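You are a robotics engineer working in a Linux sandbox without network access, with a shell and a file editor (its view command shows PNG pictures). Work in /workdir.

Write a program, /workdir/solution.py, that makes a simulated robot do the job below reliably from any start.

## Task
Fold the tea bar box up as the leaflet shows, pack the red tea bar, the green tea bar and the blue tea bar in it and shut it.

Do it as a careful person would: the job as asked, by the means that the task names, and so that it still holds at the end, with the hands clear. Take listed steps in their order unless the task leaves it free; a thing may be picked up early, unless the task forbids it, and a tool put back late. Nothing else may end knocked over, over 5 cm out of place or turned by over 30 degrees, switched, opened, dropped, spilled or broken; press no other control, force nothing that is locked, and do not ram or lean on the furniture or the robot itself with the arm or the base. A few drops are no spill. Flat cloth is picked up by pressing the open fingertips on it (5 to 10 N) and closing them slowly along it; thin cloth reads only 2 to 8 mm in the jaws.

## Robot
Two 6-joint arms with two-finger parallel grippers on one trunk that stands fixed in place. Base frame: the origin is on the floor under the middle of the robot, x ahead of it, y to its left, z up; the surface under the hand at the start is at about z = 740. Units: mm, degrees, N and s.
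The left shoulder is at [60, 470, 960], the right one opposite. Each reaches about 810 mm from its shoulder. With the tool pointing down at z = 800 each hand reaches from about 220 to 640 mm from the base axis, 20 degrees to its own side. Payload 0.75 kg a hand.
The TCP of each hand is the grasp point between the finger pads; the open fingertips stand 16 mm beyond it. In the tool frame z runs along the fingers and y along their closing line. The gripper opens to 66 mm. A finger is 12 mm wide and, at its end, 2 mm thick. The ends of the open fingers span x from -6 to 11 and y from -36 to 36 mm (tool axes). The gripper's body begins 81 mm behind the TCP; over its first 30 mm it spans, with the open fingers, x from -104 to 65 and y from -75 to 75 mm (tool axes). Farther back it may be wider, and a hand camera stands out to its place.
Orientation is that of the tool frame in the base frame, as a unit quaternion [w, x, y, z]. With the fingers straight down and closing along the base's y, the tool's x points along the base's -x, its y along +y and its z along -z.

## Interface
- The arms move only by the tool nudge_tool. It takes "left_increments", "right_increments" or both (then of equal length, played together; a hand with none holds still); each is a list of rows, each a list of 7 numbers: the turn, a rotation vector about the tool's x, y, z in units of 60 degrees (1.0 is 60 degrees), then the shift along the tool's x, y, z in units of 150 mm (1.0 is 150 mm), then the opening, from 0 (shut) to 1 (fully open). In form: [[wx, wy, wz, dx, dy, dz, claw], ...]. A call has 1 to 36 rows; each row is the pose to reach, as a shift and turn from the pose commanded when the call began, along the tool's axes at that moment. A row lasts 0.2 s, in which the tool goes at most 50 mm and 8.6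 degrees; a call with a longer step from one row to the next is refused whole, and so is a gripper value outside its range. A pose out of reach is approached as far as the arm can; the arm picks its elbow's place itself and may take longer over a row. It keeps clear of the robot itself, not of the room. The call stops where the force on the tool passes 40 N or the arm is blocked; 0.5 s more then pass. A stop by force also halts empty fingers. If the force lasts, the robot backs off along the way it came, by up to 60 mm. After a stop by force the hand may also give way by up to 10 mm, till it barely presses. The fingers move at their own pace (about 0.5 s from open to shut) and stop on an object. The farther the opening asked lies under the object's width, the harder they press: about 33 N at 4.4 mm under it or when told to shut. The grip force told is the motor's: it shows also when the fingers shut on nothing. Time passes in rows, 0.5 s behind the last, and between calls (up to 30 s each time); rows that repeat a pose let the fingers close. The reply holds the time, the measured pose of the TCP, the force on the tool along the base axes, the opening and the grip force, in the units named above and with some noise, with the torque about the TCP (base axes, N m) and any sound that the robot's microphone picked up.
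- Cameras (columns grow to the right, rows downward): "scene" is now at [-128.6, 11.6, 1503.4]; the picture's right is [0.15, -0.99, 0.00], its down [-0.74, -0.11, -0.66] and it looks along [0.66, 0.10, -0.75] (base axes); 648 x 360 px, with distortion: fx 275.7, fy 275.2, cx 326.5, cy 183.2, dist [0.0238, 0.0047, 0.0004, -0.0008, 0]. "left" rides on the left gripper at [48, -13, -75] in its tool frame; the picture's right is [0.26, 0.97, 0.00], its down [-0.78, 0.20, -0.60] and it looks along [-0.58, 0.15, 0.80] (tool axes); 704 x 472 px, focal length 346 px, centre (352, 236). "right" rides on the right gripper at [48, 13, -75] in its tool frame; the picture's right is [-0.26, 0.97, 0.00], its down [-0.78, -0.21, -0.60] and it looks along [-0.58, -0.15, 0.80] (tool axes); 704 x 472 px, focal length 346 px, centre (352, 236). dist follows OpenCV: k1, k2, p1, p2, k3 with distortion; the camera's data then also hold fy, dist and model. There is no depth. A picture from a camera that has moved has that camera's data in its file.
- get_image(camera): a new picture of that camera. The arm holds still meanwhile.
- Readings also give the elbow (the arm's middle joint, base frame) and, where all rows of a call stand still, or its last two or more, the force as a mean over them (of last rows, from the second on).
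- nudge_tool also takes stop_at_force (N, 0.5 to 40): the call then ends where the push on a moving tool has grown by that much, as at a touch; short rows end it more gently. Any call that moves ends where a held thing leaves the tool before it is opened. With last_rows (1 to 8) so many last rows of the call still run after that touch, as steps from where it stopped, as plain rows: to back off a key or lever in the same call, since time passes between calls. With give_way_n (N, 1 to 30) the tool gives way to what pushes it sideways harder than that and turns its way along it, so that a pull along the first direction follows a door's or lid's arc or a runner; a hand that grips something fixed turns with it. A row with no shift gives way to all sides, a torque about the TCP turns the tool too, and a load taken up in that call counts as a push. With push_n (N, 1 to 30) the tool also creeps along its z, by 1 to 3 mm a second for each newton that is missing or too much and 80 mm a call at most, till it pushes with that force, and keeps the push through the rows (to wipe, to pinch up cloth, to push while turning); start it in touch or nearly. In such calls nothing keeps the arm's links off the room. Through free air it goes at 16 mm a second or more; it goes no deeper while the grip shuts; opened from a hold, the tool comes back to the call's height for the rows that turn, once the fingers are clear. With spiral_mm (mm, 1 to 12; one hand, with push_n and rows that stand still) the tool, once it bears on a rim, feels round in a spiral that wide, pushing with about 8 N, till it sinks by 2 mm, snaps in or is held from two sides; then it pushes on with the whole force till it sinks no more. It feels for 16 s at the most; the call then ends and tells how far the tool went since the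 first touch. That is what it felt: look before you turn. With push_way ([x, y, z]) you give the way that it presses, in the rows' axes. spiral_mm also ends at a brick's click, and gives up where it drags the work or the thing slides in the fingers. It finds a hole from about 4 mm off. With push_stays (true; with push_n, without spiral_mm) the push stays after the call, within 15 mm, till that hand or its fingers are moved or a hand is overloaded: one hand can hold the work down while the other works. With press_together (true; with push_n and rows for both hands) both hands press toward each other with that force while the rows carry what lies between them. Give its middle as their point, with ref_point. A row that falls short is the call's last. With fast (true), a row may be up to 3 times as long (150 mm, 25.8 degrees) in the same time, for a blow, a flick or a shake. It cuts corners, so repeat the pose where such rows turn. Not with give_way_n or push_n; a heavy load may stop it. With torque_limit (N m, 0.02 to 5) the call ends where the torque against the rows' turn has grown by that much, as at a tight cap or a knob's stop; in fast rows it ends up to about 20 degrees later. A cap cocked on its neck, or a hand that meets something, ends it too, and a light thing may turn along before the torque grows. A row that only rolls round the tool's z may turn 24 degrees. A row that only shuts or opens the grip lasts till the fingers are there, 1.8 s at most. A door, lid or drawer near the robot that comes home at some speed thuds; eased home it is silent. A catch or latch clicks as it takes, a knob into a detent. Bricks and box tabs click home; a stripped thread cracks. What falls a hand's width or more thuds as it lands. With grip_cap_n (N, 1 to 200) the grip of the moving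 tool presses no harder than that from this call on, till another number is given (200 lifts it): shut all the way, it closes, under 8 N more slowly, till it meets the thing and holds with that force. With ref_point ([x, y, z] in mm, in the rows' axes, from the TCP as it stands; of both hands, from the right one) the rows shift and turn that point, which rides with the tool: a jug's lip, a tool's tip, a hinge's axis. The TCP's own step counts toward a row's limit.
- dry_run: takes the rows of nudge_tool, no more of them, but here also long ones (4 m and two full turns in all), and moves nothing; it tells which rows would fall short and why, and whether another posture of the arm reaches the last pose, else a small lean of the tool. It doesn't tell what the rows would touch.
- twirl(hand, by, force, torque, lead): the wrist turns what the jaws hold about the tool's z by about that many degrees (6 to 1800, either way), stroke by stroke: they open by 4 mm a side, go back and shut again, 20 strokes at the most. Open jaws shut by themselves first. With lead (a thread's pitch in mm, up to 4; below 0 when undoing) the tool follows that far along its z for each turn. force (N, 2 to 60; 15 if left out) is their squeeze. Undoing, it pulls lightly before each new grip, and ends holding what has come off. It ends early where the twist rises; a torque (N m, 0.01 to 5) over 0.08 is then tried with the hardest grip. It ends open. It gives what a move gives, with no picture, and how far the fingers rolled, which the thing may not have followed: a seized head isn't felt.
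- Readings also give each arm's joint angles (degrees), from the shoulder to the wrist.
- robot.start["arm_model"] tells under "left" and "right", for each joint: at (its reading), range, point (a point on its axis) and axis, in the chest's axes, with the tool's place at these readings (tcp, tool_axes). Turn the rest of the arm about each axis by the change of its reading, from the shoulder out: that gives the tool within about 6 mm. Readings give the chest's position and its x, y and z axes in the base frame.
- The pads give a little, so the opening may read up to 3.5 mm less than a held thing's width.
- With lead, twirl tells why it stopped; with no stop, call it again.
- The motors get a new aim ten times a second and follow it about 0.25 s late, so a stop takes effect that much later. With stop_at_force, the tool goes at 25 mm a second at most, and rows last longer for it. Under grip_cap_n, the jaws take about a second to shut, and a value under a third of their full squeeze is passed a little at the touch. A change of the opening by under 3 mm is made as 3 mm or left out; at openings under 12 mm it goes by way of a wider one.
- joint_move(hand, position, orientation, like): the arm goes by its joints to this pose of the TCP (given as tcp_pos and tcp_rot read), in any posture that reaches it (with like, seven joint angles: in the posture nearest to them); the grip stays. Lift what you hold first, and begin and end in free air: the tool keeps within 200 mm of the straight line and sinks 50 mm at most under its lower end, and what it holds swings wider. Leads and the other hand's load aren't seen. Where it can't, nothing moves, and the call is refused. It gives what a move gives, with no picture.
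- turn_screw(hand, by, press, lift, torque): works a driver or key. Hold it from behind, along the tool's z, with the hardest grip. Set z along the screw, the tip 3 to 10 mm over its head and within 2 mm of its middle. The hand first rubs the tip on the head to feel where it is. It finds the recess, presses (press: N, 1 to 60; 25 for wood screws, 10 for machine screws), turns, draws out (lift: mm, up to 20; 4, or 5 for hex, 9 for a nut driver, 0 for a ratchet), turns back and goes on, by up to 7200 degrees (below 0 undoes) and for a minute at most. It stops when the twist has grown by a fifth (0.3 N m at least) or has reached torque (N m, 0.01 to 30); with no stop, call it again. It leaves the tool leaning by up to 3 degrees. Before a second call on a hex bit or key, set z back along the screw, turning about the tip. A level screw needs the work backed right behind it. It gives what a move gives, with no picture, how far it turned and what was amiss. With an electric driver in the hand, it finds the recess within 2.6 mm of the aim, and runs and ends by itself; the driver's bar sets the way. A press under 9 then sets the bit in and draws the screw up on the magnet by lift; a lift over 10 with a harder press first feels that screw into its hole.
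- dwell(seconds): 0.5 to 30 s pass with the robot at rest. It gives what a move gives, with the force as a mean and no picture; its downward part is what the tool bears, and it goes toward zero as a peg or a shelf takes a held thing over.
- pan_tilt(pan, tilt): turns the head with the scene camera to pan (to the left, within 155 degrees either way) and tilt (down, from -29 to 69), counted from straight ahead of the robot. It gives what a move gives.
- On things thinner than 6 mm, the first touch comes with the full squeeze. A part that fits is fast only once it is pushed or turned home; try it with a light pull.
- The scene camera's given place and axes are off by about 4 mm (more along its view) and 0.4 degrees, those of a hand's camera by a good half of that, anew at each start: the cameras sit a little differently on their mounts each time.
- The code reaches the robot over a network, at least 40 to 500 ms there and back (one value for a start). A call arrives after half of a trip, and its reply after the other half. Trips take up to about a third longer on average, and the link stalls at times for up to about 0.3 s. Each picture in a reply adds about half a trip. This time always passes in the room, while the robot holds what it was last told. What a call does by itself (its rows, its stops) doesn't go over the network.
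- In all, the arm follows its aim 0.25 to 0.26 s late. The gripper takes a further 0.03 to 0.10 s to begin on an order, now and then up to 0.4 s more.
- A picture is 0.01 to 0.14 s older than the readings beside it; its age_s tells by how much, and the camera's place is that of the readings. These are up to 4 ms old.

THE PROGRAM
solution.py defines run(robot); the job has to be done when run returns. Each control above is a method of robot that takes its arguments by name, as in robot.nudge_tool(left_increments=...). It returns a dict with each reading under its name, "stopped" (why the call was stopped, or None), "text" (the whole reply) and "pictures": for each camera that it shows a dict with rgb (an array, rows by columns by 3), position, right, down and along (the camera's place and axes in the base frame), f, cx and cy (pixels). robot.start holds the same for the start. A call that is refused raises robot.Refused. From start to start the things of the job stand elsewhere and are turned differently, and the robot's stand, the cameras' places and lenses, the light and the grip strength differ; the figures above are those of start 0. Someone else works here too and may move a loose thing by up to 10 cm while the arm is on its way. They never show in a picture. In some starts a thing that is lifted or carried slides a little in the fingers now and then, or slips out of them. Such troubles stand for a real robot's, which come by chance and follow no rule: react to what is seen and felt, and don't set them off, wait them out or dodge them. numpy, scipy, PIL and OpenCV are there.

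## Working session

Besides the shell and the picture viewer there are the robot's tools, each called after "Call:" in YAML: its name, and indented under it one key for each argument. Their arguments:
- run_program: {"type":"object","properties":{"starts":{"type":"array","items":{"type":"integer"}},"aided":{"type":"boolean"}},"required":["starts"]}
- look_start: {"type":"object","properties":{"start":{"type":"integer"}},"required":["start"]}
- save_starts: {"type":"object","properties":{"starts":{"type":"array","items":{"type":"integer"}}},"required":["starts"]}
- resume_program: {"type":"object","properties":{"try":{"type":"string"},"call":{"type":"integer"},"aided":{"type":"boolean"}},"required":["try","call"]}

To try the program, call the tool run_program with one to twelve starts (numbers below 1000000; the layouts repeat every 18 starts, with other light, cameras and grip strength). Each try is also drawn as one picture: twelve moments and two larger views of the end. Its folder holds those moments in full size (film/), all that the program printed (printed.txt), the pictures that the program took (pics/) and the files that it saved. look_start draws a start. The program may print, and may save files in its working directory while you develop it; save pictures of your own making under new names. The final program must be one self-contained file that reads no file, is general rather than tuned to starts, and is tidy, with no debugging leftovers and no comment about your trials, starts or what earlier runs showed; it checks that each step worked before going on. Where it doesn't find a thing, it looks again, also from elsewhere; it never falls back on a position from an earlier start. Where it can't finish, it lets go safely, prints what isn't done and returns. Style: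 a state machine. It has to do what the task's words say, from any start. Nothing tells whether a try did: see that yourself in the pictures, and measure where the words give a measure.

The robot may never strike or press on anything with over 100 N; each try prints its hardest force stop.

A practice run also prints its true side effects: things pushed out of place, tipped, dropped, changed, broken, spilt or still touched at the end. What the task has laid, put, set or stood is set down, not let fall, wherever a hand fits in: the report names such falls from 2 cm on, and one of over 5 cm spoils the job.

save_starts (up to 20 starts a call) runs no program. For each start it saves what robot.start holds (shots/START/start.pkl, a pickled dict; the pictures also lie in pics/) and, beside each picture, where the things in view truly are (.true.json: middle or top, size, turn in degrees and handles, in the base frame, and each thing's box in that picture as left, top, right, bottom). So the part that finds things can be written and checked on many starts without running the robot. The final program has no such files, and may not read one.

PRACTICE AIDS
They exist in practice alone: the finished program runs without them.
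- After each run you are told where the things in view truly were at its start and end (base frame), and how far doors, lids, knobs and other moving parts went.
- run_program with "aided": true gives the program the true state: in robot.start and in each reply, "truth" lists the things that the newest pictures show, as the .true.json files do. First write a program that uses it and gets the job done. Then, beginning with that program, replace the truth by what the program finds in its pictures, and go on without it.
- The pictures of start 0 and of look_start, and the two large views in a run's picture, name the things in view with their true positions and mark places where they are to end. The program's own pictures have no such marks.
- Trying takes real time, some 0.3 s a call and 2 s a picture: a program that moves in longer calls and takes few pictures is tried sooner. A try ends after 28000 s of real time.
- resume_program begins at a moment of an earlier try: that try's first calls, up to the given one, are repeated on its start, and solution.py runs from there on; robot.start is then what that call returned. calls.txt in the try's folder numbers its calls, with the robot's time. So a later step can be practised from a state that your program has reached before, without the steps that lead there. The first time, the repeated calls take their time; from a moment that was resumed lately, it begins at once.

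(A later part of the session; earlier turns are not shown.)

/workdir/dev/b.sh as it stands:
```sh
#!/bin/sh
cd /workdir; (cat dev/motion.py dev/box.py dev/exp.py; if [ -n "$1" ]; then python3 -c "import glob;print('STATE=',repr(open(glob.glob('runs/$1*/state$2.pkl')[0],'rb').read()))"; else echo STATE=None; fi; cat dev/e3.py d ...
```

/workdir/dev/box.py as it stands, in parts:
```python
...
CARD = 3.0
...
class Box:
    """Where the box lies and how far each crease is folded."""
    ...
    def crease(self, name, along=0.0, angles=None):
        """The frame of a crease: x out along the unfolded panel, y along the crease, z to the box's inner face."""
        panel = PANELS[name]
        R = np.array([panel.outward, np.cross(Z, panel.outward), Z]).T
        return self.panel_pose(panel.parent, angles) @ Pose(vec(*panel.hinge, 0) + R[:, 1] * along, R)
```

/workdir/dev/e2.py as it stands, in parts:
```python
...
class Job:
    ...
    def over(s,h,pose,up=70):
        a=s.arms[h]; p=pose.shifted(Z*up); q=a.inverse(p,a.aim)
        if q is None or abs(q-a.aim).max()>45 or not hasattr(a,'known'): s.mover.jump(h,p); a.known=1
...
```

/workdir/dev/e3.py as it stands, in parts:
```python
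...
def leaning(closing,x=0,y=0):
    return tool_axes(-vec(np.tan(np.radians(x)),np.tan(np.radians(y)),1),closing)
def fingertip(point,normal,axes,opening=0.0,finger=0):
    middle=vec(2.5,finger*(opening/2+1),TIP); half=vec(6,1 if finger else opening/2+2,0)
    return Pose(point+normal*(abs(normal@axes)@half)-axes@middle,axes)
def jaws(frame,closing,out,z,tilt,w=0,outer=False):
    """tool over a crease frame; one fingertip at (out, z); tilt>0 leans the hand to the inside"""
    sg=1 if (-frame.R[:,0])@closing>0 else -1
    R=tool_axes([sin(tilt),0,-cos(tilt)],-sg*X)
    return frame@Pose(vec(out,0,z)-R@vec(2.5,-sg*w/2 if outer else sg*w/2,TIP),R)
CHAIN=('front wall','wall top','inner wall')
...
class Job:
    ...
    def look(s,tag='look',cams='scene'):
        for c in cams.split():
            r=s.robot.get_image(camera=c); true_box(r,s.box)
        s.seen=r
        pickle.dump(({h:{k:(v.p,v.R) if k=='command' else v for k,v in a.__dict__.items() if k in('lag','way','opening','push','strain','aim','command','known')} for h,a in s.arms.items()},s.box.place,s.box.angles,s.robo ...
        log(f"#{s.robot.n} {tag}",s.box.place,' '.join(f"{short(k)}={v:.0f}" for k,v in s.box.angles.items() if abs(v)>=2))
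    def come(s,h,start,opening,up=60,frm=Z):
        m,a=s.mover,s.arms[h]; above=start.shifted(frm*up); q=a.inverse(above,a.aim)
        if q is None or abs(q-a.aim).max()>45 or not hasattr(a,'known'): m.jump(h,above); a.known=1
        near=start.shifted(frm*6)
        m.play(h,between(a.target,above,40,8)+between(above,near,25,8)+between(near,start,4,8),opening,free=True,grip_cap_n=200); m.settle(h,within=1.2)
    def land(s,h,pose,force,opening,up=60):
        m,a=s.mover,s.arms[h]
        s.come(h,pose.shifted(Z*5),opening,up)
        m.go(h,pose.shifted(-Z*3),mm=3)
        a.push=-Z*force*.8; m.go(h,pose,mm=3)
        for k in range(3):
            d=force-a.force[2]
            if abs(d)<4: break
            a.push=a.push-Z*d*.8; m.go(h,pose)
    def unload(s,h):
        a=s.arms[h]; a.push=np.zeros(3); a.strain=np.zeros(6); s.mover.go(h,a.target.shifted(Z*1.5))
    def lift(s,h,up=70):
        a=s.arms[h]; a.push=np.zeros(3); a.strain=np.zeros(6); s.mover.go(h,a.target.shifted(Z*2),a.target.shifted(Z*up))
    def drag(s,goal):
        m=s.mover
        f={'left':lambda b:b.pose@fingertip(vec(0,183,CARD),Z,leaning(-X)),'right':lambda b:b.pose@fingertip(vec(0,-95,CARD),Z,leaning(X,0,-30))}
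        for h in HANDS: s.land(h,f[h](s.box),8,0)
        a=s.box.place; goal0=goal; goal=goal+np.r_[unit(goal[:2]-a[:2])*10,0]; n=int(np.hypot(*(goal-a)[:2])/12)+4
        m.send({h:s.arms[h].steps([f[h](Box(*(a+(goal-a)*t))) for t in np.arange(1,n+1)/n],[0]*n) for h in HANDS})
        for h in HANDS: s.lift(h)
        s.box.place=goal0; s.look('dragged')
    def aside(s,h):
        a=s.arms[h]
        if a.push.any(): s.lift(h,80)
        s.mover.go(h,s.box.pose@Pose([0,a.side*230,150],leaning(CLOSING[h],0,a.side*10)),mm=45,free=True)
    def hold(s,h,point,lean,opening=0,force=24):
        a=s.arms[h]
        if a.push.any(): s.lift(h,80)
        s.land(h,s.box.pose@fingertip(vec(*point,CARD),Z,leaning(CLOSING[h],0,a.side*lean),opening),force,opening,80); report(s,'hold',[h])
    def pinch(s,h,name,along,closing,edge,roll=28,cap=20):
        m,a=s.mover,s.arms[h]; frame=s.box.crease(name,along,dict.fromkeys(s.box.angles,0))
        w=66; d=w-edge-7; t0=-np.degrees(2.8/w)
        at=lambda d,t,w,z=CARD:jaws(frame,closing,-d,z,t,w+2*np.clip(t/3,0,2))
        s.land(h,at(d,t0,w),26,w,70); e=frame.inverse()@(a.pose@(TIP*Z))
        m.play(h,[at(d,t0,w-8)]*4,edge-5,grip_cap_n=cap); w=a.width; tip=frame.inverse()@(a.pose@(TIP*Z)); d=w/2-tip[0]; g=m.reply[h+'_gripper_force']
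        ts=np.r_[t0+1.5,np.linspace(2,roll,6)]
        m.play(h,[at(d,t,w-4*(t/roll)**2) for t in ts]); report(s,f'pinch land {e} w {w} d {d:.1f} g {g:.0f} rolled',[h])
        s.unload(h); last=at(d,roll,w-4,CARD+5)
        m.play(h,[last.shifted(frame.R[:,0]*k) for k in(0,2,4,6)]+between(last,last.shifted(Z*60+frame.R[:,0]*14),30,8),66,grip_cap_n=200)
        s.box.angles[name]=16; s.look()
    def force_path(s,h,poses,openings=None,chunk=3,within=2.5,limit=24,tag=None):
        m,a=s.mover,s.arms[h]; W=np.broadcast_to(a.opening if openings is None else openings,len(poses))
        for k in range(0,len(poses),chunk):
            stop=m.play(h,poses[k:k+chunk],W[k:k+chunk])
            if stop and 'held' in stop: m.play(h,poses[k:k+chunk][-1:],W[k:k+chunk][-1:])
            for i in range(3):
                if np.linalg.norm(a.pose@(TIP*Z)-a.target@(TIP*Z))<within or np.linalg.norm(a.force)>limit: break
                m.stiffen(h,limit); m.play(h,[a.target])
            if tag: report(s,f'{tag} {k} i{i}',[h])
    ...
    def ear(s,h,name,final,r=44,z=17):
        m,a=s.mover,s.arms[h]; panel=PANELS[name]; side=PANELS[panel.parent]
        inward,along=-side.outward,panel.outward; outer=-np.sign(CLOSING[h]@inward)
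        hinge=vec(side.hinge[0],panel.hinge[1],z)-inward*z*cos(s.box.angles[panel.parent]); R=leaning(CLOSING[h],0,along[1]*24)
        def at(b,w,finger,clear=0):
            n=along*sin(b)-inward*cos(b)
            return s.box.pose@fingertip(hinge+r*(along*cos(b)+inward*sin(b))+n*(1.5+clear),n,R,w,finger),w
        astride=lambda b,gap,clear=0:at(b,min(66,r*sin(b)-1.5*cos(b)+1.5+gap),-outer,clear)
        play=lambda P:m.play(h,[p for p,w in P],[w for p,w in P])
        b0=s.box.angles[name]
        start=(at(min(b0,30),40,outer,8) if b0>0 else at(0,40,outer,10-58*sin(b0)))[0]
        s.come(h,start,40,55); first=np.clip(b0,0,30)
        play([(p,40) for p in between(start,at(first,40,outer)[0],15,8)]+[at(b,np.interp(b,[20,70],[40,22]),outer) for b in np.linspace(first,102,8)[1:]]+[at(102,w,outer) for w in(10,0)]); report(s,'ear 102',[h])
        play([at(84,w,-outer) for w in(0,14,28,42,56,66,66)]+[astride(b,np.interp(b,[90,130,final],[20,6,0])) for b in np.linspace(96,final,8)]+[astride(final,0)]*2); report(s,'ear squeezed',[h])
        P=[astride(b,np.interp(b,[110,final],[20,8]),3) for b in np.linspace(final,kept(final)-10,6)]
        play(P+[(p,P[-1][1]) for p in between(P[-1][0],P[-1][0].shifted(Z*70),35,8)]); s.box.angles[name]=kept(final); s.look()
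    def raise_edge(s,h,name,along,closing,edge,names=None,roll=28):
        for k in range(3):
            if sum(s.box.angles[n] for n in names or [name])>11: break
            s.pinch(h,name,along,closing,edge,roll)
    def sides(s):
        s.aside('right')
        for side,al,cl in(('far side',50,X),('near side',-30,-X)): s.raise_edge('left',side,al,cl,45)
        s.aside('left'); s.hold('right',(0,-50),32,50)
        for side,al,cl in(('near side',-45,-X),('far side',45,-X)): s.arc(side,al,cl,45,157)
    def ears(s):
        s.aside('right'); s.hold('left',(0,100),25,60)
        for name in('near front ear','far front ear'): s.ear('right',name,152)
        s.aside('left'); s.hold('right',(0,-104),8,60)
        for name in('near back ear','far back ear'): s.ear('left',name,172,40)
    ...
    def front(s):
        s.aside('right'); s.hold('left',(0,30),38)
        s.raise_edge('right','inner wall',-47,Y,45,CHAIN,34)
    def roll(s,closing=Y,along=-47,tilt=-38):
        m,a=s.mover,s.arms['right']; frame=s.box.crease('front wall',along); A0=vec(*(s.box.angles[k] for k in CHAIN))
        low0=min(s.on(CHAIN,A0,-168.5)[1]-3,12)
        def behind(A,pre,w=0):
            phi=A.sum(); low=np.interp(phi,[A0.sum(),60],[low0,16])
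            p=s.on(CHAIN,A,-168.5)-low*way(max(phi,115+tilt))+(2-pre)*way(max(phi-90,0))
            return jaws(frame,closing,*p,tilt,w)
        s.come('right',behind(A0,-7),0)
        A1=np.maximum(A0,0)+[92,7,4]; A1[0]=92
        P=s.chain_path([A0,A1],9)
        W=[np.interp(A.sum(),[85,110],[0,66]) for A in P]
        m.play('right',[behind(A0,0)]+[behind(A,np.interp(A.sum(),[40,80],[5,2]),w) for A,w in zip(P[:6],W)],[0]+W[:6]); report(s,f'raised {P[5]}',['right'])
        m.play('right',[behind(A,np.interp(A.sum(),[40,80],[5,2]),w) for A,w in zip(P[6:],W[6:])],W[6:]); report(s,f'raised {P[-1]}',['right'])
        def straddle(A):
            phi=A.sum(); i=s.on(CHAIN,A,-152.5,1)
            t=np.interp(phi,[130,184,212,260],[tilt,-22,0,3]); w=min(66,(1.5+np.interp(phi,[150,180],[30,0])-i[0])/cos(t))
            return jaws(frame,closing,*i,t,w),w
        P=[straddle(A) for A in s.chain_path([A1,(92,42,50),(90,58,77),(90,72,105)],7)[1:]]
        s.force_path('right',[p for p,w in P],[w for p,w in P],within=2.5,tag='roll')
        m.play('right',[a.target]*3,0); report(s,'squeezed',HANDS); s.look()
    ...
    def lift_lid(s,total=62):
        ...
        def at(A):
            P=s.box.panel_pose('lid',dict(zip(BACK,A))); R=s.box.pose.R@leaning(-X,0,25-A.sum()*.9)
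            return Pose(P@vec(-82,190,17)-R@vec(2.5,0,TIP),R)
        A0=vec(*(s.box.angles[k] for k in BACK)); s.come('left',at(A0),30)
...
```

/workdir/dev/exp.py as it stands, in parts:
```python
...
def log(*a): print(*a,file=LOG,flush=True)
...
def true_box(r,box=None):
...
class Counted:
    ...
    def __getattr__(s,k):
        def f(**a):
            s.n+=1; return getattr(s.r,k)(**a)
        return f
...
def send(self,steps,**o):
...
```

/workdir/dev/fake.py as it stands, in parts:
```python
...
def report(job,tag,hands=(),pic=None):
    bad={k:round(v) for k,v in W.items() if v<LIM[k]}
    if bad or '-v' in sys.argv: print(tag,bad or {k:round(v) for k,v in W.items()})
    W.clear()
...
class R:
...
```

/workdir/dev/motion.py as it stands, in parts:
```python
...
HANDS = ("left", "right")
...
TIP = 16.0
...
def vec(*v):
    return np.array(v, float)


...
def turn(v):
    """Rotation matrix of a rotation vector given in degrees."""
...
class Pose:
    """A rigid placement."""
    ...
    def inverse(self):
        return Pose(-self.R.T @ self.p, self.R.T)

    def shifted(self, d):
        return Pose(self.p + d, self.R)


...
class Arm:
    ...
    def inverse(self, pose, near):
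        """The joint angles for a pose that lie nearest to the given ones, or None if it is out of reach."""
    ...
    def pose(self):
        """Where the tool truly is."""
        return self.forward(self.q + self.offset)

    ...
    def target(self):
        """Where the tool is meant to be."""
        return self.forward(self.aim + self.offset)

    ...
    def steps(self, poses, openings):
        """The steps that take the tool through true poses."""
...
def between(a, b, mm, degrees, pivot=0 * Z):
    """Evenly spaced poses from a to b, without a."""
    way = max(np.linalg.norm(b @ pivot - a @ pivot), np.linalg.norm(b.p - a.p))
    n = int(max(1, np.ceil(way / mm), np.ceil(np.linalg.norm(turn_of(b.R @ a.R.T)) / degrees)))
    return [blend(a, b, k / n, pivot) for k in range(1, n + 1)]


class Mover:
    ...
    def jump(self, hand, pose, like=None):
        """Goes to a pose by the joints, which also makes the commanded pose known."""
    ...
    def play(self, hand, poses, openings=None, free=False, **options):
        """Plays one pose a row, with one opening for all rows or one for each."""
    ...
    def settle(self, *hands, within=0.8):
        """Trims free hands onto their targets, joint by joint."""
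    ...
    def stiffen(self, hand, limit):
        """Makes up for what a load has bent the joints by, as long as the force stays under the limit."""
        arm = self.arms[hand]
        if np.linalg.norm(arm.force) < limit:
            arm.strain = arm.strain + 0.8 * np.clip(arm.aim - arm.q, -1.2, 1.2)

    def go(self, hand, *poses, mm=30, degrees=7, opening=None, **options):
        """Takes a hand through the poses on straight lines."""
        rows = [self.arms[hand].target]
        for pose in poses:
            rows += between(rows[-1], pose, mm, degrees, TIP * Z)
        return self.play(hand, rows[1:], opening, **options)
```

```bash
cd /workdir; cat runs/031_start0/log.txt | cut -c1-200; echo; cat runs/031_start4/log.txt | cut -c1-200
```

```text
#1 look [400.2  58.   -8.7] 
#15 dragged [386.  46.  -8.] 

#1 look [404.4  11.   -5.9] 
#18 dragged [380.4  54.3  -0.4] 
38 #26 hold:  | box [0.6 0.7 1. ] yaw 0 | r tip [ 1.1 43.1  3.4] e [ 1.1  0.2 -1.4] F [ 0.1  2.7 21.3] w 60.2 
49 #33 pinch land [ 9.8 -3.1  2. ] w 56.4 d 21.9 g 20 rolled: NWing=8 | box [-0.4 -0.3  1. ] yaw 0 | l tip [-83.1 197.5  10.4] e [ 2.7  0.  -4. ] F [ 0.5 -1.  10.3] w 31.9 
#36 look [380.4  54.4  -0.4] NWing=8
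63 #41 pinch land [11.2 -3.2  2. ] w 53.6 d 20.5 g 20 rolled: NWing=38 | box [ 0.6 -0.4  1. ] yaw -1 | l tip [-92.4 198.2  11.6] e [-6.4  0.7 -2.3] F [-7.7  3.2 19.4] w 35.4 
#44 look [381.2  53.4  -1.6] NWing=15
74 #47 arc 120: NWing=112 | box [-0.2 -0.4  1. ] yaw -0 | l tip [-37.6 196.3  30.7] e [-3.6 -1.2 -0.8] F [-5.4  1.1  4.4] w 66.0 
77 #49 arc 0 i1: NWing=147 | box [-0.2 -0.4  1. ] yaw -0 | l tip [-24.2 197.1  22.4] e [ 0.5 -0.4 -0.2] F [-4.8 -0.4  3.1] w 66.0 
81 #52 arc 3 i2: NWing=172 | box [-0.2 -0.4  1. ] yaw -0 | l tip [-19.4 197.3  11.5] e [ 0.3 -0.2  2.9] F [-11.6   6.   26.8] w 66.0 
#54 look [381.4  53.2  -1.9] NWing=98
96 #61 pinch land [10.4  4.8  1.7] w 59.6 d 20.8 g 20 rolled: NWing=98 FWing=7 | box [ 0.6 -0.2  1. ] yaw -0 | l tip [ 76.7 199.1   9.5] e [-11.7   1.6  -5.6] F [-11.4   3.1  25.8] w 31.6 
#64 look [381.6  53.2  -1.9] NWing=98 FWing=7
110 #70 pinch land [10.5  2.7  1.8] w 60.6 d 21.8 g 20 rolled: NWing=98 FWing=43 | box [-0.6 -0.2  1. ] yaw 1 | l tip [ 89.6 199.2  12.6] e [ 1.7  1.7 -2.7] F [ 6.7 -0.8 20. ] w 43.9 
#73 look [380.6  53.    0.6] NWing=98 FWing=19
121 #75 arc 120: NWing=97 FWing=112 | box [-0.6  0.   1. ] yaw 0 | l tip [ 42.6 199.   32.1] e [7.7 1.5 2.1] F [ 7.8 -1.7 -0.8] w 66.0 
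126 #79 arc 0 i2: NWing=97 FWing=155 | box [-0.6  0.   1. ] yaw 0 | l tip [ 23.7 197.1  20.6] e [-2.4 -0.4 -1.2] F [1.9 1.5 3. ] w 65.9 
130 #83 arc 3 i2: NWing=97 FWing=172 | box [-0.6  0.   1. ] yaw 0 | l tip [ 21.9 196.8  11.7] e [ 0.5 -0.7  3.2] F [-5.9  6.9 22.6] w 63.9 
#85 look [380.2  53.4   1. ] NWing=97 FWing=100
145 #91 pinch land [11.1 -1.9  1.6] w 56.8 d 21.7 g 20 rolled: F=30 NWing=97 FWing=100 | box [-0.2 -0.4  1. ] yaw 0 | l tip [  2.3 263.9  11.6] e [-0.2 10.4 -2.9] F [-1.3  8.1 20.3] w 35.8 
#94 look [380.2  53.    0.7] F=11 NWing=97 FWing=100
159 #100 pinch land [11.8 -2.8  1.4] w 53.3 d 18.6 g 15 rolled: F=41 NWing=97 FWing=100 | box [-0.2  0.   1. ] yaw 0 | l tip [  3.3 263.4  11.1] e [ 0.8  8.4 -2.8] F [-0.6  7.  22.2] w 35.4 
#103 look [380.6  53.    0.6] F=17 NWing=97 FWing=100
173 #108 arc 120: F=111 NWing=97 FWing=100 | box [ 0.4 -0.   1. ] yaw 0 | l tip [  3.4 207.6  30.2] e [ 0.9  5.8 -0.2] F [-1.9  4.6  2.6] w 66.0 
178 #112 arc 0 i2: F=150 NWing=97 FWing=100 | box [ 0.4 -0.   1. ] yaw 0 | l tip [  3.  192.3  21.3] e [ 0.5 -0.6 -0.8] F [0.9 3.3 1.6] w 65.8 
182 #116 arc 3 i2: F=172 NWing=97 FWing=100 | box [ 0.4 -0.   1. ] yaw 0 | l tip [  3.2 188.2  11.6] e [0.7 0.  3.1] F [-8.5 11.8 29.7] w 66.0 
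#118 look [380.8  53.    0.7] F=100 NWing=97 FWing=100
194 #123 hold: F=100 NWing=97 FWing=100 | box [ 0.2 -0.   1. ] yaw 0 | r tip [  1.2 -24.3   2.7] e [ 1.2  0.1 -1. ] F [ 0.7  1.2 24.5] w 0.0 
201 #126 wing gripped: F=100 NWing=89 | box [ 0.2 -0.   1. ] yaw 0 | l tip [-80.5 190.5  16.5] e [ 1.5 -1.7  0.5] F [-1.5  3.7  4.7] w 2.3 
204 #127 lid lifted: BW=32 L=25 F=100 NWing=90 | box [ 0.2 -0.   1. ] yaw 0 | l tip [-79.9 137.2  98.1] e [ 2.1  5.4 -1.9] F [-1.8  4.7  1.8] w 2.3 
206 #128 lid eased: BW=13 L=10 F=100 NWing=89 | box [ 0.2 -0.   1. ] yaw 0 | l tip [-80.8 178.3  55. ] e [ 1.2 -1.6  1.4] F [ 2.4 -1.4 -2.4] w 2.3 
#130 look [380.8  53.4   1. ] BW=10 L=8 F=100 NWing=89 FWing=100
220 #136 lid up: BW=63 L=27 F=100 NWing=89 FWing=100 | box [ 0.2 -0.4  1. ] yaw 0 | l tip [  1.2  92.3 149.3] e [-1.3  2.7 -2.4] F [-1.2  1.4  0.1] w 0.0 
222 #137 slid: BW=73 L=23 F=100 NWing=89 FWing=100 | box [ 0.2 -0.4  1. ] yaw 0 | l tip [ 3.3 80.4 96. ] e [ 0.8  4.3 -1.9] F [-0.8  1.4  1. ] w 0.0 
225 #139 wall up 0 i1: BW=86 L=12 NWing=89 FWing=100 | box [ 0.2 -0.4  1. ] yaw 0 | l tip [ 3.4 74.1 46.4] e [ 0.9 -0.4  1. ] F [-3.3  4.2  5.5] w 0.0 
#141 look [380.8  53.4   0.8] BW=37 L=10 F=100 NWing=89 FWing=100
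```

```bash
cd /workdir && python3 - <<'E'
s=open('dev/e3.py').read()
a=s.index("    def drag(s"); b=s.index("    def aside")
s=s[:a]+'''    def drag(s,goal):
        m=s.mover
        f={'left':lambda b:b.pose@fingertip(vec(0,183,CARD),Z,leaning(-X)),'right':lambda b:b.pose@fingertip(vec(0,-80,CARD),Z,leaning(X,0,-25))}
        for k in range(3):
            a=s.box.place
            if (abs(a-goal)<[7,9,2.5]).all(): return
            for h in HANDS: s.land(h,f[h](s.box),11,0)
            n=int(np.hypot(*(goal-a)[:2])/14+abs(goal-a)[2]/4)+2
            m.send({h:s.arms[h].steps([f[h](Box(*(a+(goal-a)*t))) for t in np.arange(1,n+1)/n],[0]*n) for h in HANDS}); report(s,'dragged',HANDS)
            for i in range(3):
                if max(np.linalg.norm(b.pose.p-b.target.p) for b in s.arms.values())<4: break
                for h in HANDS: m.stiffen(h,25)
                m.send({h:b.steps([b.target],[0]) for h,b in s.arms.items()})
            report(s,f'dragged {i}',HANDS)
            for h in HANDS: s.lift(h)
            s.box.place=goal; s.look('dragged')
'''+s[b:]
a=s.index("    def pinch(s"); b=s.index("    def force_path")
s=s[:a]+'''    def pinch(s,h,name,along,closing,edge,roll=28,cap=15):
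        m,a=s.mover,s.arms[h]; frame=s.box.crease(name,along,dict.fromkeys(s.box.angles,0))
        d=66-edge-7; t0=-np.degrees(2.8/66); w=59
        at=lambda t,w,z=CARD:jaws(frame,closing,-d,z,t,w+2*np.clip(t/3,0,2))
        rolled=lambda top,n:[at(t,w-4*(t/30)**2) for t in np.r_[t0+1.5,np.linspace(2,top,n)]]
        s.land(h,at(t0,66),26,66,70); e=frame.inverse()@(a.pose@(TIP*Z)); first=.36*edge
        m.play(h,[at(t0,w)]*5+rolled(first,3),edge-8,grip_cap_n=cap); report(s,f'pinch land {e} first',[h])
        m.play(h,[at(t,66) for t in(first,first,first/2,2,t0,t0)]+[at(t0,w)]*5+rolled(roll,6),[66]*6+[edge-8]*12); report(s,f'second',[h])
        s.unload(h); last=at(roll,w-4,CARD+5)
        m.play(h,[last.shifted(frame.R[:,0]*k) for k in(0,2,4,6)]+between(last,last.shifted(Z*60+frame.R[:,0]*14),30,8),66,grip_cap_n=200)
        s.box.angles[name]=16; s.look()
'''+s[b:]
s=s.replace("R=s.box.pose.R@leaning(-X,0,25-A.sum()*.9)","R=s.box.pose.R@turn(X*(A.sum()*.9-25))@leaning(-X,14)").replace("P@vec(-82,190,17)","P@vec(-78,190,17)")
s=s.replace("45,157)","45,156)")
open('dev/e3.py','w').write(s)
E
cat > dev/r.py <<'E'
def run(robot):
    n=int(os.environ['N']) if 'N' in os.environ else 0 if true_box(robot.start).place[1]>40 else 4
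    s=Job(robot,n); m=s.mover
    s.look(); s.drag(vec(378,52,0))
    s.sides(); s.ears(); s.front(); s.roll()
E
dev/b.sh && N=0 python3 dev/fake.py | grep -v '^  --'
```

```text
arc 120 {'platform': 21}
roll 15 i0 {'hands': 20}
roll 18 i0 {'hands': 20}
roll 21 i0 {'hands': 21}
```

Call:
run_program:
  starts: [0,4]
  aided: true

```text
start 0: the program ran to its end; ended at 287 s after 172 calls; force stops 0; side effects: gs flat box is still touched; gs flat box inner is still touched; picture: runs/032_start0/film.png
truly, at the start (base frame, mm): tea bar box middle [400.0, 58.0, 741.0], turned -9.0 degrees; tea bar middle [568.0, -317.0, 749.0], turned 29.0 degrees; tea bar box inside top [400.0, 60.0, 743.0], turned -9.0 degrees; tea bar middle [413.0, -242.0, 749.0], turned 169.0 degrees; tea bar middle [632.0, -202.0, 749.0], turned -165.0 degrees; tea bar box inner wall middle [378.0, -86.0, 741.0], turned to 0.0 degrees (shut 90.0, open 0.0); tea bar box wall top middle [382.0, -61.0, 741.0], turned to -0.0 degrees (shut 90.0, open 0.0); tea bar box left side middle [292.0, 74.0, 741.0], turned to 0.0 degrees (shut 90.0, open 0.0); tea bar box front wall middle [386.0, -35.0, 741.0], turned to -0.0 degrees (shut 90.0, open 0.0); tea bar box right front ear middle [493.0, -54.0, 741.0], turned to -0.0 degrees (shut 90.0, open 0.0); tea bar box left back ear middle [306.0, 167.0, 741.0], turned to 0.0 degrees (shut 90.0, open 0.0); tea bar box left front ear middle [278.0, -21.0, 741.0], turned to -0.0 degrees (shut 90.0, open 0.0); tea bar box back wall middle [414.0, 151.0, 741.0], turned to -0.0 degrees (shut 90.0, open 0.0); tea bar box left lid wing middle [330.0, 257.0, 741.0], turned to 0.0 degrees (shut 90.0, open 0.0); tea bar box lid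 middle [428.0, 239.0, 741.0], turned to -0.0 degrees (shut 90.0, open 0.0); tea bar box right side middle [508.0, 42.0, 741.0], turned to 0.0 degrees (shut 90.0, open 0.0)
truly, at the end (base frame, mm): tea bar box middle [353.0, 130.0, 742.0], turned -4.0 degrees; tea bar middle [568.0, -317.0, 749.0], turned 29.0 degrees; tea bar box inside top [353.0, 132.0, 743.0], turned -4.0 degrees; tea bar middle [413.0, -242.0, 749.0], turned 169.0 degrees; tea bar middle [632.0, -202.0, 749.0], turned -165.0 degrees; tea bar box inner wall middle [344.0, -1.0, 763.0], turned to 62.9 degrees (shut 90.0, open 0.0); tea bar box wall top middle [345.0, 10.0, 742.0], turned to 5.5 degrees (shut 90.0, open 0.0); tea bar box front wall middle [346.0, 36.0, 741.0], turned to 0.1 degrees (shut 90.0, open 0.0); tea bar box right side middle [443.0, 124.0, 764.0], turned to 81.4 degrees (shut 90.0, open 0.0); tea bar box left front ear middle [288.0, 61.0, 766.0], turned to 81.0 degrees (shut 90.0, open 0.0); tea bar box right back ear middle [422.0, 193.0, 768.0], turned to 91.5 degrees (shut 90.0, open 0.0); tea bar box left side middle [265.0, 136.0, 764.0], turned to 84.8 degrees (shut 90.0, open 0.0); tea bar box back wall middle [360.0, 224.0, 742.0], turned to -0.2 degrees (shut 90.0, open 0.0); tea bar box left back ear middle [290.0, 219.0, 766.0], turned to 50.7 degrees (shut 90.0, open 0.0); tea bar box lid middle [366.0, 313.0, 742.0], turned to 0.0 degrees (shut 90.0, open 0.0); tea bar box right lid wing middle [465.0, 309.0, 742.0], turned to 0.1 degrees (shut 90.0, open 0.0)
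truly, parts that move: tea bar box inner wall turns from 90 (shut) to 0 (open) degrees: 0 at the start, 0 to 62.9 on the way, 62.9 at the end; tea bar box wall top turns from 90 (shut) to 0 (open) degrees: -0 at the start, -0.1 to 11.4 on the way, 5.5 at the end; tea bar box left side turns from 90 (shut) to 0 (open) degrees: 0 at the start, 0 to 158.6 on the way, 84.8 at the end; tea bar box front wall turns from 90 (shut) to 0 (open) degrees: -0 at the start, -0.1 to 26.9 on the way, 0.1 at the end; tea bar box right front ear turns from 90 (shut) to 0 (open) degrees: -0 at the start, -73.9 to 152.3 on the way, 79.2 at the end; tea bar box left back ear turns from 90 (shut) to 0 (open) degrees: 0 at the start, -70.7 to 108.3 on the way, 50.7 at the end; tea bar box left front ear turns from 90 (shut) to 0 (open) degrees: -0 at the start, -70.8 to 154.5 on the way, 81 at the end; tea bar box back wall turns from 90 (shut) to 0 (open) degrees: -0 at the start, -0.4 to 0.3 on the way, -0.2 at the end

start 4: the program ran to its end; ended at 323 s after 187 calls; force stops 0; side effects: gs flat box is still touched; gs flat box inner is still touched; picture: runs/032_start4/film.png
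truly, at the start (base frame, mm): tea bar box middle [404.0, 11.0, 741.0], turned -6.0 degrees; tea bar middle [405.0, -271.0, 749.0], turned 91.0 degrees; tea bar box inside top [405.0, 13.0, 743.0], turned -6.0 degrees; tea bar middle [597.0, -99.0, 749.0], turned -78.0 degrees; tea bar middle [518.0, -218.0, 749.0], turned -51.0 degrees; tea bar box left back ear middle [305.0, 115.0, 741.0], turned to 0.0 degrees (shut 90.0, open 0.0); tea bar box back wall middle [414.0, 105.0, 741.0], turned to -0.0 degrees (shut 90.0, open 0.0); tea bar box left side middle [296.0, 22.0, 741.0], turned to 0.0 degrees (shut 90.0, open 0.0); tea bar box left lid wing middle [325.0, 206.0, 741.0], turned to 0.0 degrees (shut 90.0, open 0.0); tea bar box lid middle [423.0, 193.0, 741.0], turned to -0.0 degrees (shut 90.0, open 0.0); tea bar box left front ear middle [286.0, -75.0, 741.0], turned to -0.0 degrees (shut 90.0, open 0.0); tea bar box front wall middle [395.0, -83.0, 741.0], turned to -0.0 degrees (shut 90.0, open 0.0); tea bar box right back ear middle [522.0, 93.0, 741.0], turned to 0.0 degrees (shut 90.0, open 0.0); tea bar box right side middle [513.0, 0.0, 741.0], turned to 0.0 degrees (shut 90.0, open 0.0); tea bar box right lid wing middle [522.0, 186.0, 741.0], turned to 0.0 degrees (shut 90.0, open 0.0); tea bar box lid flap middle [431.0, 277.0, 741.0], turned to 0.0 degrees (shut 90.0, open 0.0)
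truly, at the end (base frame, mm): tea bar box middle [383.0, 136.0, 742.0], turned -10.0 degrees; tea bar middle [405.0, -271.0, 749.0], turned 91.0 degrees; tea bar box inside top [383.0, 137.0, 743.0], turned -10.0 degrees; tea bar middle [597.0, -99.0, 749.0], turned -78.0 degrees; tea bar middle [518.0, -218.0, 749.0], turned -51.0 degrees; tea bar box inner wall middle [358.0, -7.0, 753.0], turned to 9.2 degrees (shut 90.0, open 0.0); tea bar box front wall middle [367.0, 43.0, 744.0], turned to 7.5 degrees (shut 90.0, open 0.0); tea bar box wall top middle [362.0, 18.0, 747.0], turned to -1.9 degrees (shut 90.0, open 0.0); tea bar box left front ear middle [310.0, 74.0, 767.0], turned to 80.5 degrees (shut 90.0, open 0.0); tea bar box left side middle [295.0, 151.0, 764.0], turned to 83.9 degrees (shut 90.0, open 0.0); tea bar box right side middle [471.0, 121.0, 764.0], turned to 81.8 degrees (shut 90.0, open 0.0); tea bar box left back ear middle [331.0, 213.0, 767.0], turned to 91.0 degrees (shut 90.0, open 0.0); tea bar box back wall middle [399.0, 229.0, 742.0], turned to -0.6 degrees (shut 90.0, open 0.0); tea bar box right back ear middle [467.0, 207.0, 767.0], turned to 48.7 degrees (shut 90.0, open 0.0); tea bar box lid middle [414.0, 316.0, 742.0], turned to -0.0 degrees (shut 90.0, open 0.0); tea bar box left lid wing middle [317.0, 336.0, 742.0], turned to 0.1 degrees (shut 90.0, open 0.0)
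truly, parts that move: tea bar box left back ear turns from 90 (shut) to 0 (open) degrees: 0 at the start, -70.1 to 172 on the way, 91 at the end; tea bar box back wall turns from 90 (shut) to 0 (open) degrees: -0 at the start, -0.6 to 0.6 on the way, -0.6 at the end; tea bar box left side turns from 90 (shut) to 0 (open) degrees: 0 at the start, 0 to 158.3 on the way, 83.9 at the end; tea bar box left lid wing turns from 90 (shut) to 0 (open) degrees: 0 at the start, 0 to 0.1 on the way, 0.1 at the end; tea bar box lid turns from 90 (shut) to 0 (open) degrees: -0 at the start, -0.1 to 0.1 on the way, -0 at the end; tea bar box left front ear turns from 90 (shut) to 0 (open) degrees: -0 at the start, -70.1 to 153.3 on the way, 80.5 at the end; tea bar box front wall turns from 90 (shut) to 0 (open) degrees: -0 at the start, -0.1 to 50.3 on the way, 7.5 at the end; tea bar box right back ear turns from 90 (shut) to 0 (open) degrees: 0 at the start, -48 to 99 on the way, 48.7 at the end
```

```bash
cd /workdir; cat > dev/l.py <<'E'
"""compact view of a log: angles only where they changed"""
import sys,re,glob
for f in sorted(glob.glob(f'/workdir/runs/{sys.argv[1]}*/log.txt')):
    print(f.split('/')[-2]); last={}
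    for l in open(f):
        if len(sys.argv)>2 and not re.search(sys.argv[2],l): continue
        def sub(m):
            k,v=m.group(1),int(m.group(2)); same=k in last and abs(last[k]-v)<=1
            if not same: last[k]=v
            return '' if same else m.group(0)
        l=re.sub(r' ?\b([A-Z]{1,3}(?:ing)?)=(-?\d+)',sub,l.rstrip()); l=re.sub(r'\| box \[ ?-?[01]\.\d? +-?[01]\.\d? +[12]\. ?\] yaw -?[01] ','',l)
        l=re.sub(r'(-?\d+)\.\d?(?=[ \]])',r'\1',l) if '-f' not in sys.argv and 'look' not in l else l
        print(re.sub(r'\[ +','[',re.sub(r' +',' ',l)).replace(' ]',']')[:190])
E
python3 dev/l.py 032
```

```text
032_start0
#1 look [400.2 58. -8.7]
18 #11 dragged: | box [-12 -6 2] yaw 5 | l tip [-37 179 3] e [11 5 0] F [6 1 9] w 0 | r tip [-4 -89 2] e [3 1 -1] F [2 3 10] w 0.0
20 #13 dragged 2: | box [-16 -9 2] yaw 7 | l tip [-48 176 3] e [0 2 0] F [6 1 11] w 0 | r tip [-7 -91 2] e [1 -0 -1] F [3 2 7] w 0.0
#16 dragged [382 51 -2]
42 #27 pinch land [19 -3 2] first: FS=25 | l tip [101 46 11] e [-1 -1 -0] F [-1 -0 30] w 58.1
47 #28 second: FS=44 | l tip [98 46 16] e [-0 -1 -0] F [4 -4 23] w 51.3
#31 look [370. 52.8 -2.2] FS=18
67 #41 pinch land [18 -2 2] first: NS=24 | l tip [-99 32 11] e [2 -0 -0] F [-0 -0 20] w 56.6
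72 #42 second: NS=36 | box [3 0 1] yaw 0 | l tip [-102 33 14] e [-3 0 -2] F [-3 0 20] w 41.4
#45 look [378.2 51.4 -2.3] NS=15
88 #53 hold: | r tip [0 -51 2] e [0 0 -2] F [2 4 25] w 49.8
96 #57 arc 120: NS=107 | l tip [-44 44 36] e [-8 -3 -0] F [-5 2 3] w 66.1
101 #61 arc 0 i2: NS=135 | l tip [-30 45 30] e [-2 -1 -0] F [-5 -1 2] w 66.1
106 #65 arc 3 i2: NS=159 NFE=-71 NBE=-71 | l tip [-22 45 19] e [-0 -1 -2] F [-10 1 10] w 66.1
#67 look [378.6 51.2 -2.8] NS=89 NFE=-34 NBE=-34
121 #74 arc 120: FS=110 | l tip [42 49 41] e [7 2 4] F [5 -3 0] w 66.1
126 #78 arc 0 i2: FS=136 FFE=-2 FBE=-2 | l tip [27 48 34] e [-0 0 3] F [0 2 5] w 66.1
130 #82 arc 3 i2: FS=160 FFE=-74 FBE=-74 | l tip [23 46 19] e [2 -1 -3] F [12 -6 10] w 66.1
#84 look [377.8 51.4 -2.3] FS=89 FFE=-36 FBE=-36
147 #92 hold: | l tip [1 101 4] e [1 -1 -0] F [0 -1 21] w 59.7
156 #97 ear 102: NS=87 NFE=102 | r tip [-41 -69 16] e [0 -1 0] F [0 1 -1] w 0.0
160 #98 ear squeezed: NS=92 NFE=154 | r tip [-75 -35 14] e [-0 -1 -1] F [-2 -3 1] w 23.6
#100 look [377.8 50. -2.2] NS=86 NFE=82
169 #102 ear 102: FFE=99 | r tip [40 -70 16] e [-1 -1 0] F [-2 -2 1] w 0.0
173 #103 ear squeezed: FFE=152 | r tip [76 -36 15] e [1 -2 -0] F [-2 -3 0] w 23.9
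#105 look [377.9 50.1 -2.2] FS=86 FFE=80
188 #114 hold: | r tip [-0 -107 2] e [-0 -0 -1] F [0 -0 21] w 60.4
196 #118 ear 102: NBE=108 | l tip [-45 69 18] e [0 0 2] F [2 -1 -1] w 0.0
201 #119 ear squeezed: NS=89 NBE=51 | l tip [-84 31 17] e [-0 0 1] F [0 -1 -0] w 9.1
#121 look [377.8 50.8 -2.7]
211 #125 ear 102: FBE=108 | l tip [45 69 15] e [-0 0 -0] F [-2 0 0] w 0.0
216 #126 ear squeezed: FS=84 FBE=172 | l tip [86 39 14] e [2 7 -1] F [-4 7 4] w 9.1
#128 look [377.6 50.8 -2.8] FBE=92
229 #135 hold: | l tip [0 32 4] e [0 0 -0] F [3 -1 21] w 0.0
243 #144 pinch land [19 2 0] first: WT=9 IW=12 | r tip [-45 -141 9] e [-0 -2 -2] F [-0 -3 22] w 49.4
248 #145 second: WT=2 IW=36 NFE=108 | r tip [-40 -141 15] e [3 -7 -3] F [-0 -10 25] w 43.3
#148 look [377.4 52. -2.6] IW=13 NFE=93
262 #154 raised [38 2 15]: FW=19 WT=11 IW=31 NFE=82 | box [-1 3 2] yaw -2 | r tip [-40 -137 55] e [3 -4 -0] F [0 -3 -1] w 0.0
264 #155 raised [92 7 17]: FW=24 IW=14 NS=85 FS=81 | box [-5 34 1] yaw -10 | r tip [-45 -82 60] e [-1 0 1] F [-1 -3 0] w 65.7
266 #156 roll 0 i0: | box [-4 37 2] yaw -10 | r tip [-45 -74 56] e [-0 0 1] F [-1 -2 -0] w 66.1
269 #158 roll 3 i1: | box [-3 44 2] yaw -11 | r tip [-44 -68 49] e [-0 -0 -0] F [-1 -2 1] w 63.1
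270 #159 roll 6 i0: FW=27 | box [-2 62 2] yaw -12 | r tip [-45 -56 46] e [-0 -0 -0] F [-2 -2 1] w 42.6
272 #160 roll 9 i0: | box [-1 69 2] yaw -12 | r tip [-45 -54 39] e [-0 0 -1] F [-1 -3 1] w 35.7
273 #161 roll 12 i0: FW=25 | box [-0 72 2] yaw -12 | r tip [-44 -58 32] e [-0 -0 -1] F [-2 -2 1] w 32.7
276 #163 roll 15 i1: FW=14 WT=5 IW=23 | box [-1 76 2] yaw -11 | r tip [-43 -59 26] e [1 1 -0] F [-0 -1 2] w 23.9
279 #165 roll 18 i1: FW=4 WT=11 IW=38 | box [-6 72 2] yaw -9 | r tip [-43 -64 22] e [1 1 1] F [2 2 4] w 16.7
285 #170 roll 21 i2: WT=6 IW=47 | box [-26 76 2] yaw -2 | r tip [-43 -64 21] e [0 2 1] F [1 -0 2] w 12.9
286 #171 squeezed: IW=63 | box [-27 76 2] yaw -1 | l tip [0 31 5] e [0 1 0] F [-0 0 0] w 0 | r tip [-43 -58 27] e [1 8 7] F [0 0 9] w 6.8
#172 look [353. 129.8 -4.]
032_start4
#1 look [404.4 11. -5.9]
20 #13 dragged: | box [-16 27 2] yaw 6 | l tip [-43 217 3] e [5 -4 0] F [4 -3 10] w 0 | r tip [-7 -53 3] e [14 -9 -0] F [1 -5 9] w 0.0
24 #16 dragged 2: | box [-23 32 2] yaw 6 | l tip [-50 223 3] e [-0 0 0] F [3 -2 11] w 0 | r tip [-20 -45 3] e [1 -1 -0] F [4 -3 10] w 0.0
#19 dragged [379 49 -0]
44 #28 pinch land [19 -4 2] first: | l tip [93 45 8] e [-9 -2 -2] F [-5 3 24] w 36.6
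49 #29 second: | box [2 -0 1] yaw 1 | l tip [92 45 13] e [-6 -1 -3] F [-3 1 23] w 38.5
#32 look [381.1 48.7 0.]
65 #39 pinch land [19 -3 2] first: | l tip [93 46 9] e [-8 -1 -2] F [-4 2 26] w 39.1
69 #40 second: FS=36 | l tip [101 47 16] e [3 -0 -0] F [5 -4 21] w 49.7
#43 look [371.9 50. 0.7] FS=13
88 #52 pinch land [18 -1 2] first: | box [-4 0 1] yaw 0 | l tip [-96 32 9] e [5 -0 -1] F [2 -1 16] w 38.8
93 #53 second: NS=11 | box [-2 0 1] yaw -1 | l tip [-100 32 13] e [-1 -0 -3] F [-0 -0 14] w 36.1
#56 look [370.6 50.2 0.6]
109 #64 pinch land [19 -2 2] first: NS=30 | l tip [-103 32 11] e [-0 0 -0] F [-2 1 18] w 45.4
114 #65 second: NS=41 | box [3 -1 1] yaw -1 | l tip [-100 31 14] e [-1 -1 -2] F [-2 -0 17] w 41.5
#68 look [378.4 48.6 0.5] NS=17
129 #75 hold: | r tip [1 -52 4] e [1 0 -0] F [0 2 22] w 50.4
136 #78 arc 120: NS=104 | l tip [-45 42 36] e [-10 -4 -0] F [-6 2 2] w 66.0
141 #82 arc 0 i2: NS=135 | l tip [-29 45 31] e [-1 -2 -0] F [-4 -3 3] w 66.0
146 #86 arc 3 i2: NS=158 NFE=-70 NBE=-70 | l tip [-21 45 20] e [0 -1 -2] F [-8 -1 9] w 66.0
#88 look [379. 49. 0.6] NS=88 NFE=-34 NBE=-34
158 #92 arc 120: FS=101 | box [-2 1 1] yaw 1 | l tip [46 55 39] e [11 7 1] F [6 -2 1] w 66.0
163 #96 arc 0 i2: FS=134 | box [-3 1 1] yaw 1 | l tip [26 47 34] e [-0 0 2] F [0 2 1] w 66.0
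168 #100 arc 3 i2: FS=152 FFE=-48 FBE=-48 | box [-3 1 1] yaw 1 | l tip [21 45 23] e [1 -2 1] F [9 -3 12] w 66.0
#102 look [376.4 49.8 2.1] FS=86 FFE=-30 FBE=-30
184 #110 hold: | l tip [1 100 4] e [1 -1 0] F [2 -3 21] w 59.8
192 #114 ear 102: NFE=100 | r tip [-39 -69 15] e [1 -0 -0] F [1 0 -1] w 0.0
196 #115 ear squeezed: NS=91 NFE=153 | r tip [-74 -35 14] e [0 -1 -1] F [-2 -2 1] w 23.3
#117 look [376.4 49.3 2.1] NS=86 NFE=81
206 #120 ear 102: FFE=99 | r tip [41 -67 16] e [-0 0 0] F [-3 -2 0] w 0.0
211 #121 ear squeezed: FS=89 FFE=151 | r tip [77 -36 16] e [2 -2 0] F [-3 -4 0] w 23.3
#123 look [376.4 49.2 2.1] FS=84 FFE=79
225 #131 hold: | r tip [-1 -108 2] e [-1 -2 -0] F [-2 -1 22] w 59.1
235 #137 ear 102: NBE=99 | l tip [-45 71 13] e [0 2 -2] F [2 -0 -0] w 0.0
239 #138 ear squeezed: NS=90 NBE=172 | l tip [-82 34 14] e [1 2 -1] F [-1 3 0] w 8.8
#140 look [375.8 50.2 1.8] NS=85 NBE=92
250 #144 ear 102: FBE=99 | l tip [45 69 15] e [-1 -0 -0] F [-1 1 0] w 0.0
254 #145 ear squeezed: FS=87 FBE=49 | l tip [87 34 15] e [2 3 -0] F [-1 1 0] w 7.9
#147 look [375.4 50.2 1.9]
267 #153 hold: | l tip [0 31 5] e [0 -0 0] F [2 -3 21] w 0.0
281 #162 pinch land [18 3 1] first: WT=9 IW=12 | r tip [-44 -141 9] e [-0 -2 -1] F [-1 -3 23] w 49.3
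286 #163 second: IW=32 NS=87 | r tip [-41 -137 16] e [2 -4 -2] F [-0 -5 22] w 47.6
#166 look [375.6 49.8 2.1] IW=12
302 #173 raised [38 2 13]: FW=16 WT=12 IW=28 | box [1 5 2] yaw -1 tilt 1 | r tip [-45 -138 52] e [-0 -4 -2] F [-0 -2 -1] w 0.0
304 #174 raised [92 7 15]: FW=50 WT=6 IW=20 NS=84 FS=82 FFE=81 | box [5 47 2] yaw -7 | r tip [-44 -87 58] e [0 -2 -1] F [-2 -3 0] w 65.8
307 #176 roll 0 i1: FW=46 IW=18 FFE=79 | box [8 64 2] yaw -9 | r tip [-43 -75 54] e [1 -0 -0] F [-1 -2 0] w 64.4
310 #178 roll 3 i1: FW=24 IW=13 | box [12 90 2] yaw -13 | r tip [-45 -68 49] e [-0 1 -0] F [-0 -3 1] w 64.6
311 #179 roll 6 i0: | box [12 90 2] yaw -13 | r tip [-45 -56 46] e [-0 0 -0] F [-1 -1 0] w 43.5
313 #180 roll 9 i0: | box [12 90 2] yaw -13 | r tip [-45 -53 40] e [-0 1 -0] F [-2 -2 0] w 36.5
315 #181 roll 12 i0: FW=19 | box [12 89 2] yaw -13 | r tip [-43 -56 34] e [0 0 0] F [-1 -2 0] w 30.6
316 #182 roll 15 i0: FW=13 IW=11 | box [12 88 2] yaw -13 | r tip [-44 -59 26] e [0 1 0] F [-1 -3 0] w 24.6
318 #183 roll 18 i0: FW=10 | box [10 84 2] yaw -12 | r tip [-44 -63 21] e [0 1 0] F [0 0 1] w 15.6
321 #185 roll 21 i1: FW=8 | box [9 81 2] yaw -11 | r tip [-43 -67 19] e [0 0 -0] F [2 2 -0] w 11.7
322 #186 squeezed: IW=9 | box [10 85 2] yaw -12 | l tip [1 32 5] e [1 -0 0] F [0 -0 1] w 0 | r tip [-43 -68 19] e [1 -1 -0] F [1 1 -0] w 0.0
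#187 look [382.8 135.6 -9.7]
```

```bash
cd /workdir && python3 - <<'E'
s=open('dev/e3.py').read()
a=s.index("    def come(s"); b=s.index("    def land")
s=s[:a]+'''    def over(s,h,above):
        m,a=s.mover,s.arms[h]
        try:
            Q=np.array([st.q for st in a.steps(between(a.target,above,40,8),[0]*99)]); smooth=hasattr(a,'known') and abs(np.diff(Q,axis=0)).max()<22 and abs(Q[:,4]).min()>12
        except Trouble: smooth=False
        if not smooth: m.jump(h,above); a.known=1; log('jump',h)
    def come(s,h,start,opening,up=60,frm=Z):
        m,a=s.mover,s.arms[h]; above=start.shifted(frm*up); s.over(h,above)
        near=start.shifted(frm*6)
        m.play(h,between(a.target,above,40,8)+between(above,near,25,8)+between(near,start,4,8),opening,free=True,grip_cap_n=200); m.settle(h,within=1.2)
'''+s[b:]
s=s.replace("""        s.land(h,at(t0,66),26,66,70); e=frame.inverse()@(a.pose@(TIP*Z)); first=.36*edge
        m.play(h,[at(t0,w)]*5+rolled(first,3),edge-8,grip_cap_n=cap); report(s,f'pinch land {e} first',[h])
        m.play(h,[at(t,66) for t in(first,first,first/2,2,t0,t0)]+[at(t0,w)]*5+rolled(roll,6),[66]*6+[edge-8]*12); report(s,f'second',[h])
""","""        s.land(h,at(t0,66),29,66,70); e=frame.inverse()@(a.pose@(TIP*Z)); first=.36*edge
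        m.play(h,[at(t0,w)]*4,edge-8,grip_cap_n=cap); o=f"w {a.width} g {m.reply[h+'_gripper_force']}"
        m.play(h,rolled(first,3)); report(s,f'pinch land {e} {o} first',[h])
        m.play(h,[at(t,66) for t in(first,first,first/2,2,t0,t0)]+[at(t0,w)]*4,[66]*6+[edge-8]*4); o=f"w {a.width} g {m.reply[h+'_gripper_force']}"
        m.play(h,rolled(roll,6)); report(s,f'{o} second',[h])
""")
s=s.replace("def at(b,w,finger,clear=0):","def at(b,w,finger,clear=0,r=r):")
s=s.replace("play=lambda P:m.play(h,[p for p,w in P],[w for p,w in P])","play=lambda P:m.play(h,[p for p,w in P+P[-1:]],[w for p,w in P[:1]+P])")
s=s.replace("[at(102,w,outer) for w in(10,0)]","[at(102,w,outer,0,34) for w in(10,0)]").replace("[at(84,w,-outer) for w in(0,14,28,42,56,66,66)]","[at(84,w,-outer,0,34) for w in(0,14,28,42,56)]")
s=s.replace("np.interp(b,[90,130,final],[20,6,0])","np.interp(b,[90,130,final],[13,4,0])").replace("[astride(final,0)]*2","[astride(final,0)]")
s=s.replace("45,156)","45,159)")
s=s.replace("""        s.aside('right')
        for side,al,cl in(('far side'""","""        s.aside('left'); s.raise_edge('right','inner wall',-47,Y,45,CHAIN,34); s.aside('right')
        for side,al,cl in(('far side'""")
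s=s.replace("""        s.aside('right'); s.hold('left',(0,30),38)
        s.raise_edge('right','inner wall',-47,Y,45,CHAIN,34)
""","""        s.lift('right',80); s.mover.go('right',s.box.pose@Pose([-47,-190,110],leaning(Y,0,-30)),mm=45,free=True); s.hold('left',(0,30),38); s.look()
""")
s=s.replace("report(s,f'raised {P[5]}',['right'])","report(s,f'raised {P[5]}',HANDS)")
s=s.replace("def pinch(s,h,name,along,closing,edge,roll=28,cap=15)","def pinch(s,h,name,along,closing,edge,roll=30,cap=15)").replace("names=None,roll=28","names=None,roll=30")
open('dev/e3.py','w').write(s)
s=open('dev/exp.py').read()
s=s.replace("""            s.n+=1; return getattr(s.r,k)(**a)""","""            s.n+=1; r=getattr(s.r,k)(**a)
            if 'left_force' in r: print(s.n,k,[x for x in a if 'incr' in x] or a.get('hand',''),r['left_force'],r['right_force'],r['left_tcp_pos'],r['right_tcp_pos'],r['stopped'] or '')
            return r""")
open('dev/exp.py','w').write(s)
E
dev/b.sh && N=0 python3 dev/fake.py | grep -v '^  --'; cat /tmp/log.txt
```

```text
arc 120 {'platform': 21}
roll 15 i0 {'hands': 20}
roll 18 i0 {'hands': 20}
roll 21 i0 {'hands': 21}
jump left
jump right
jump left
jump right
```

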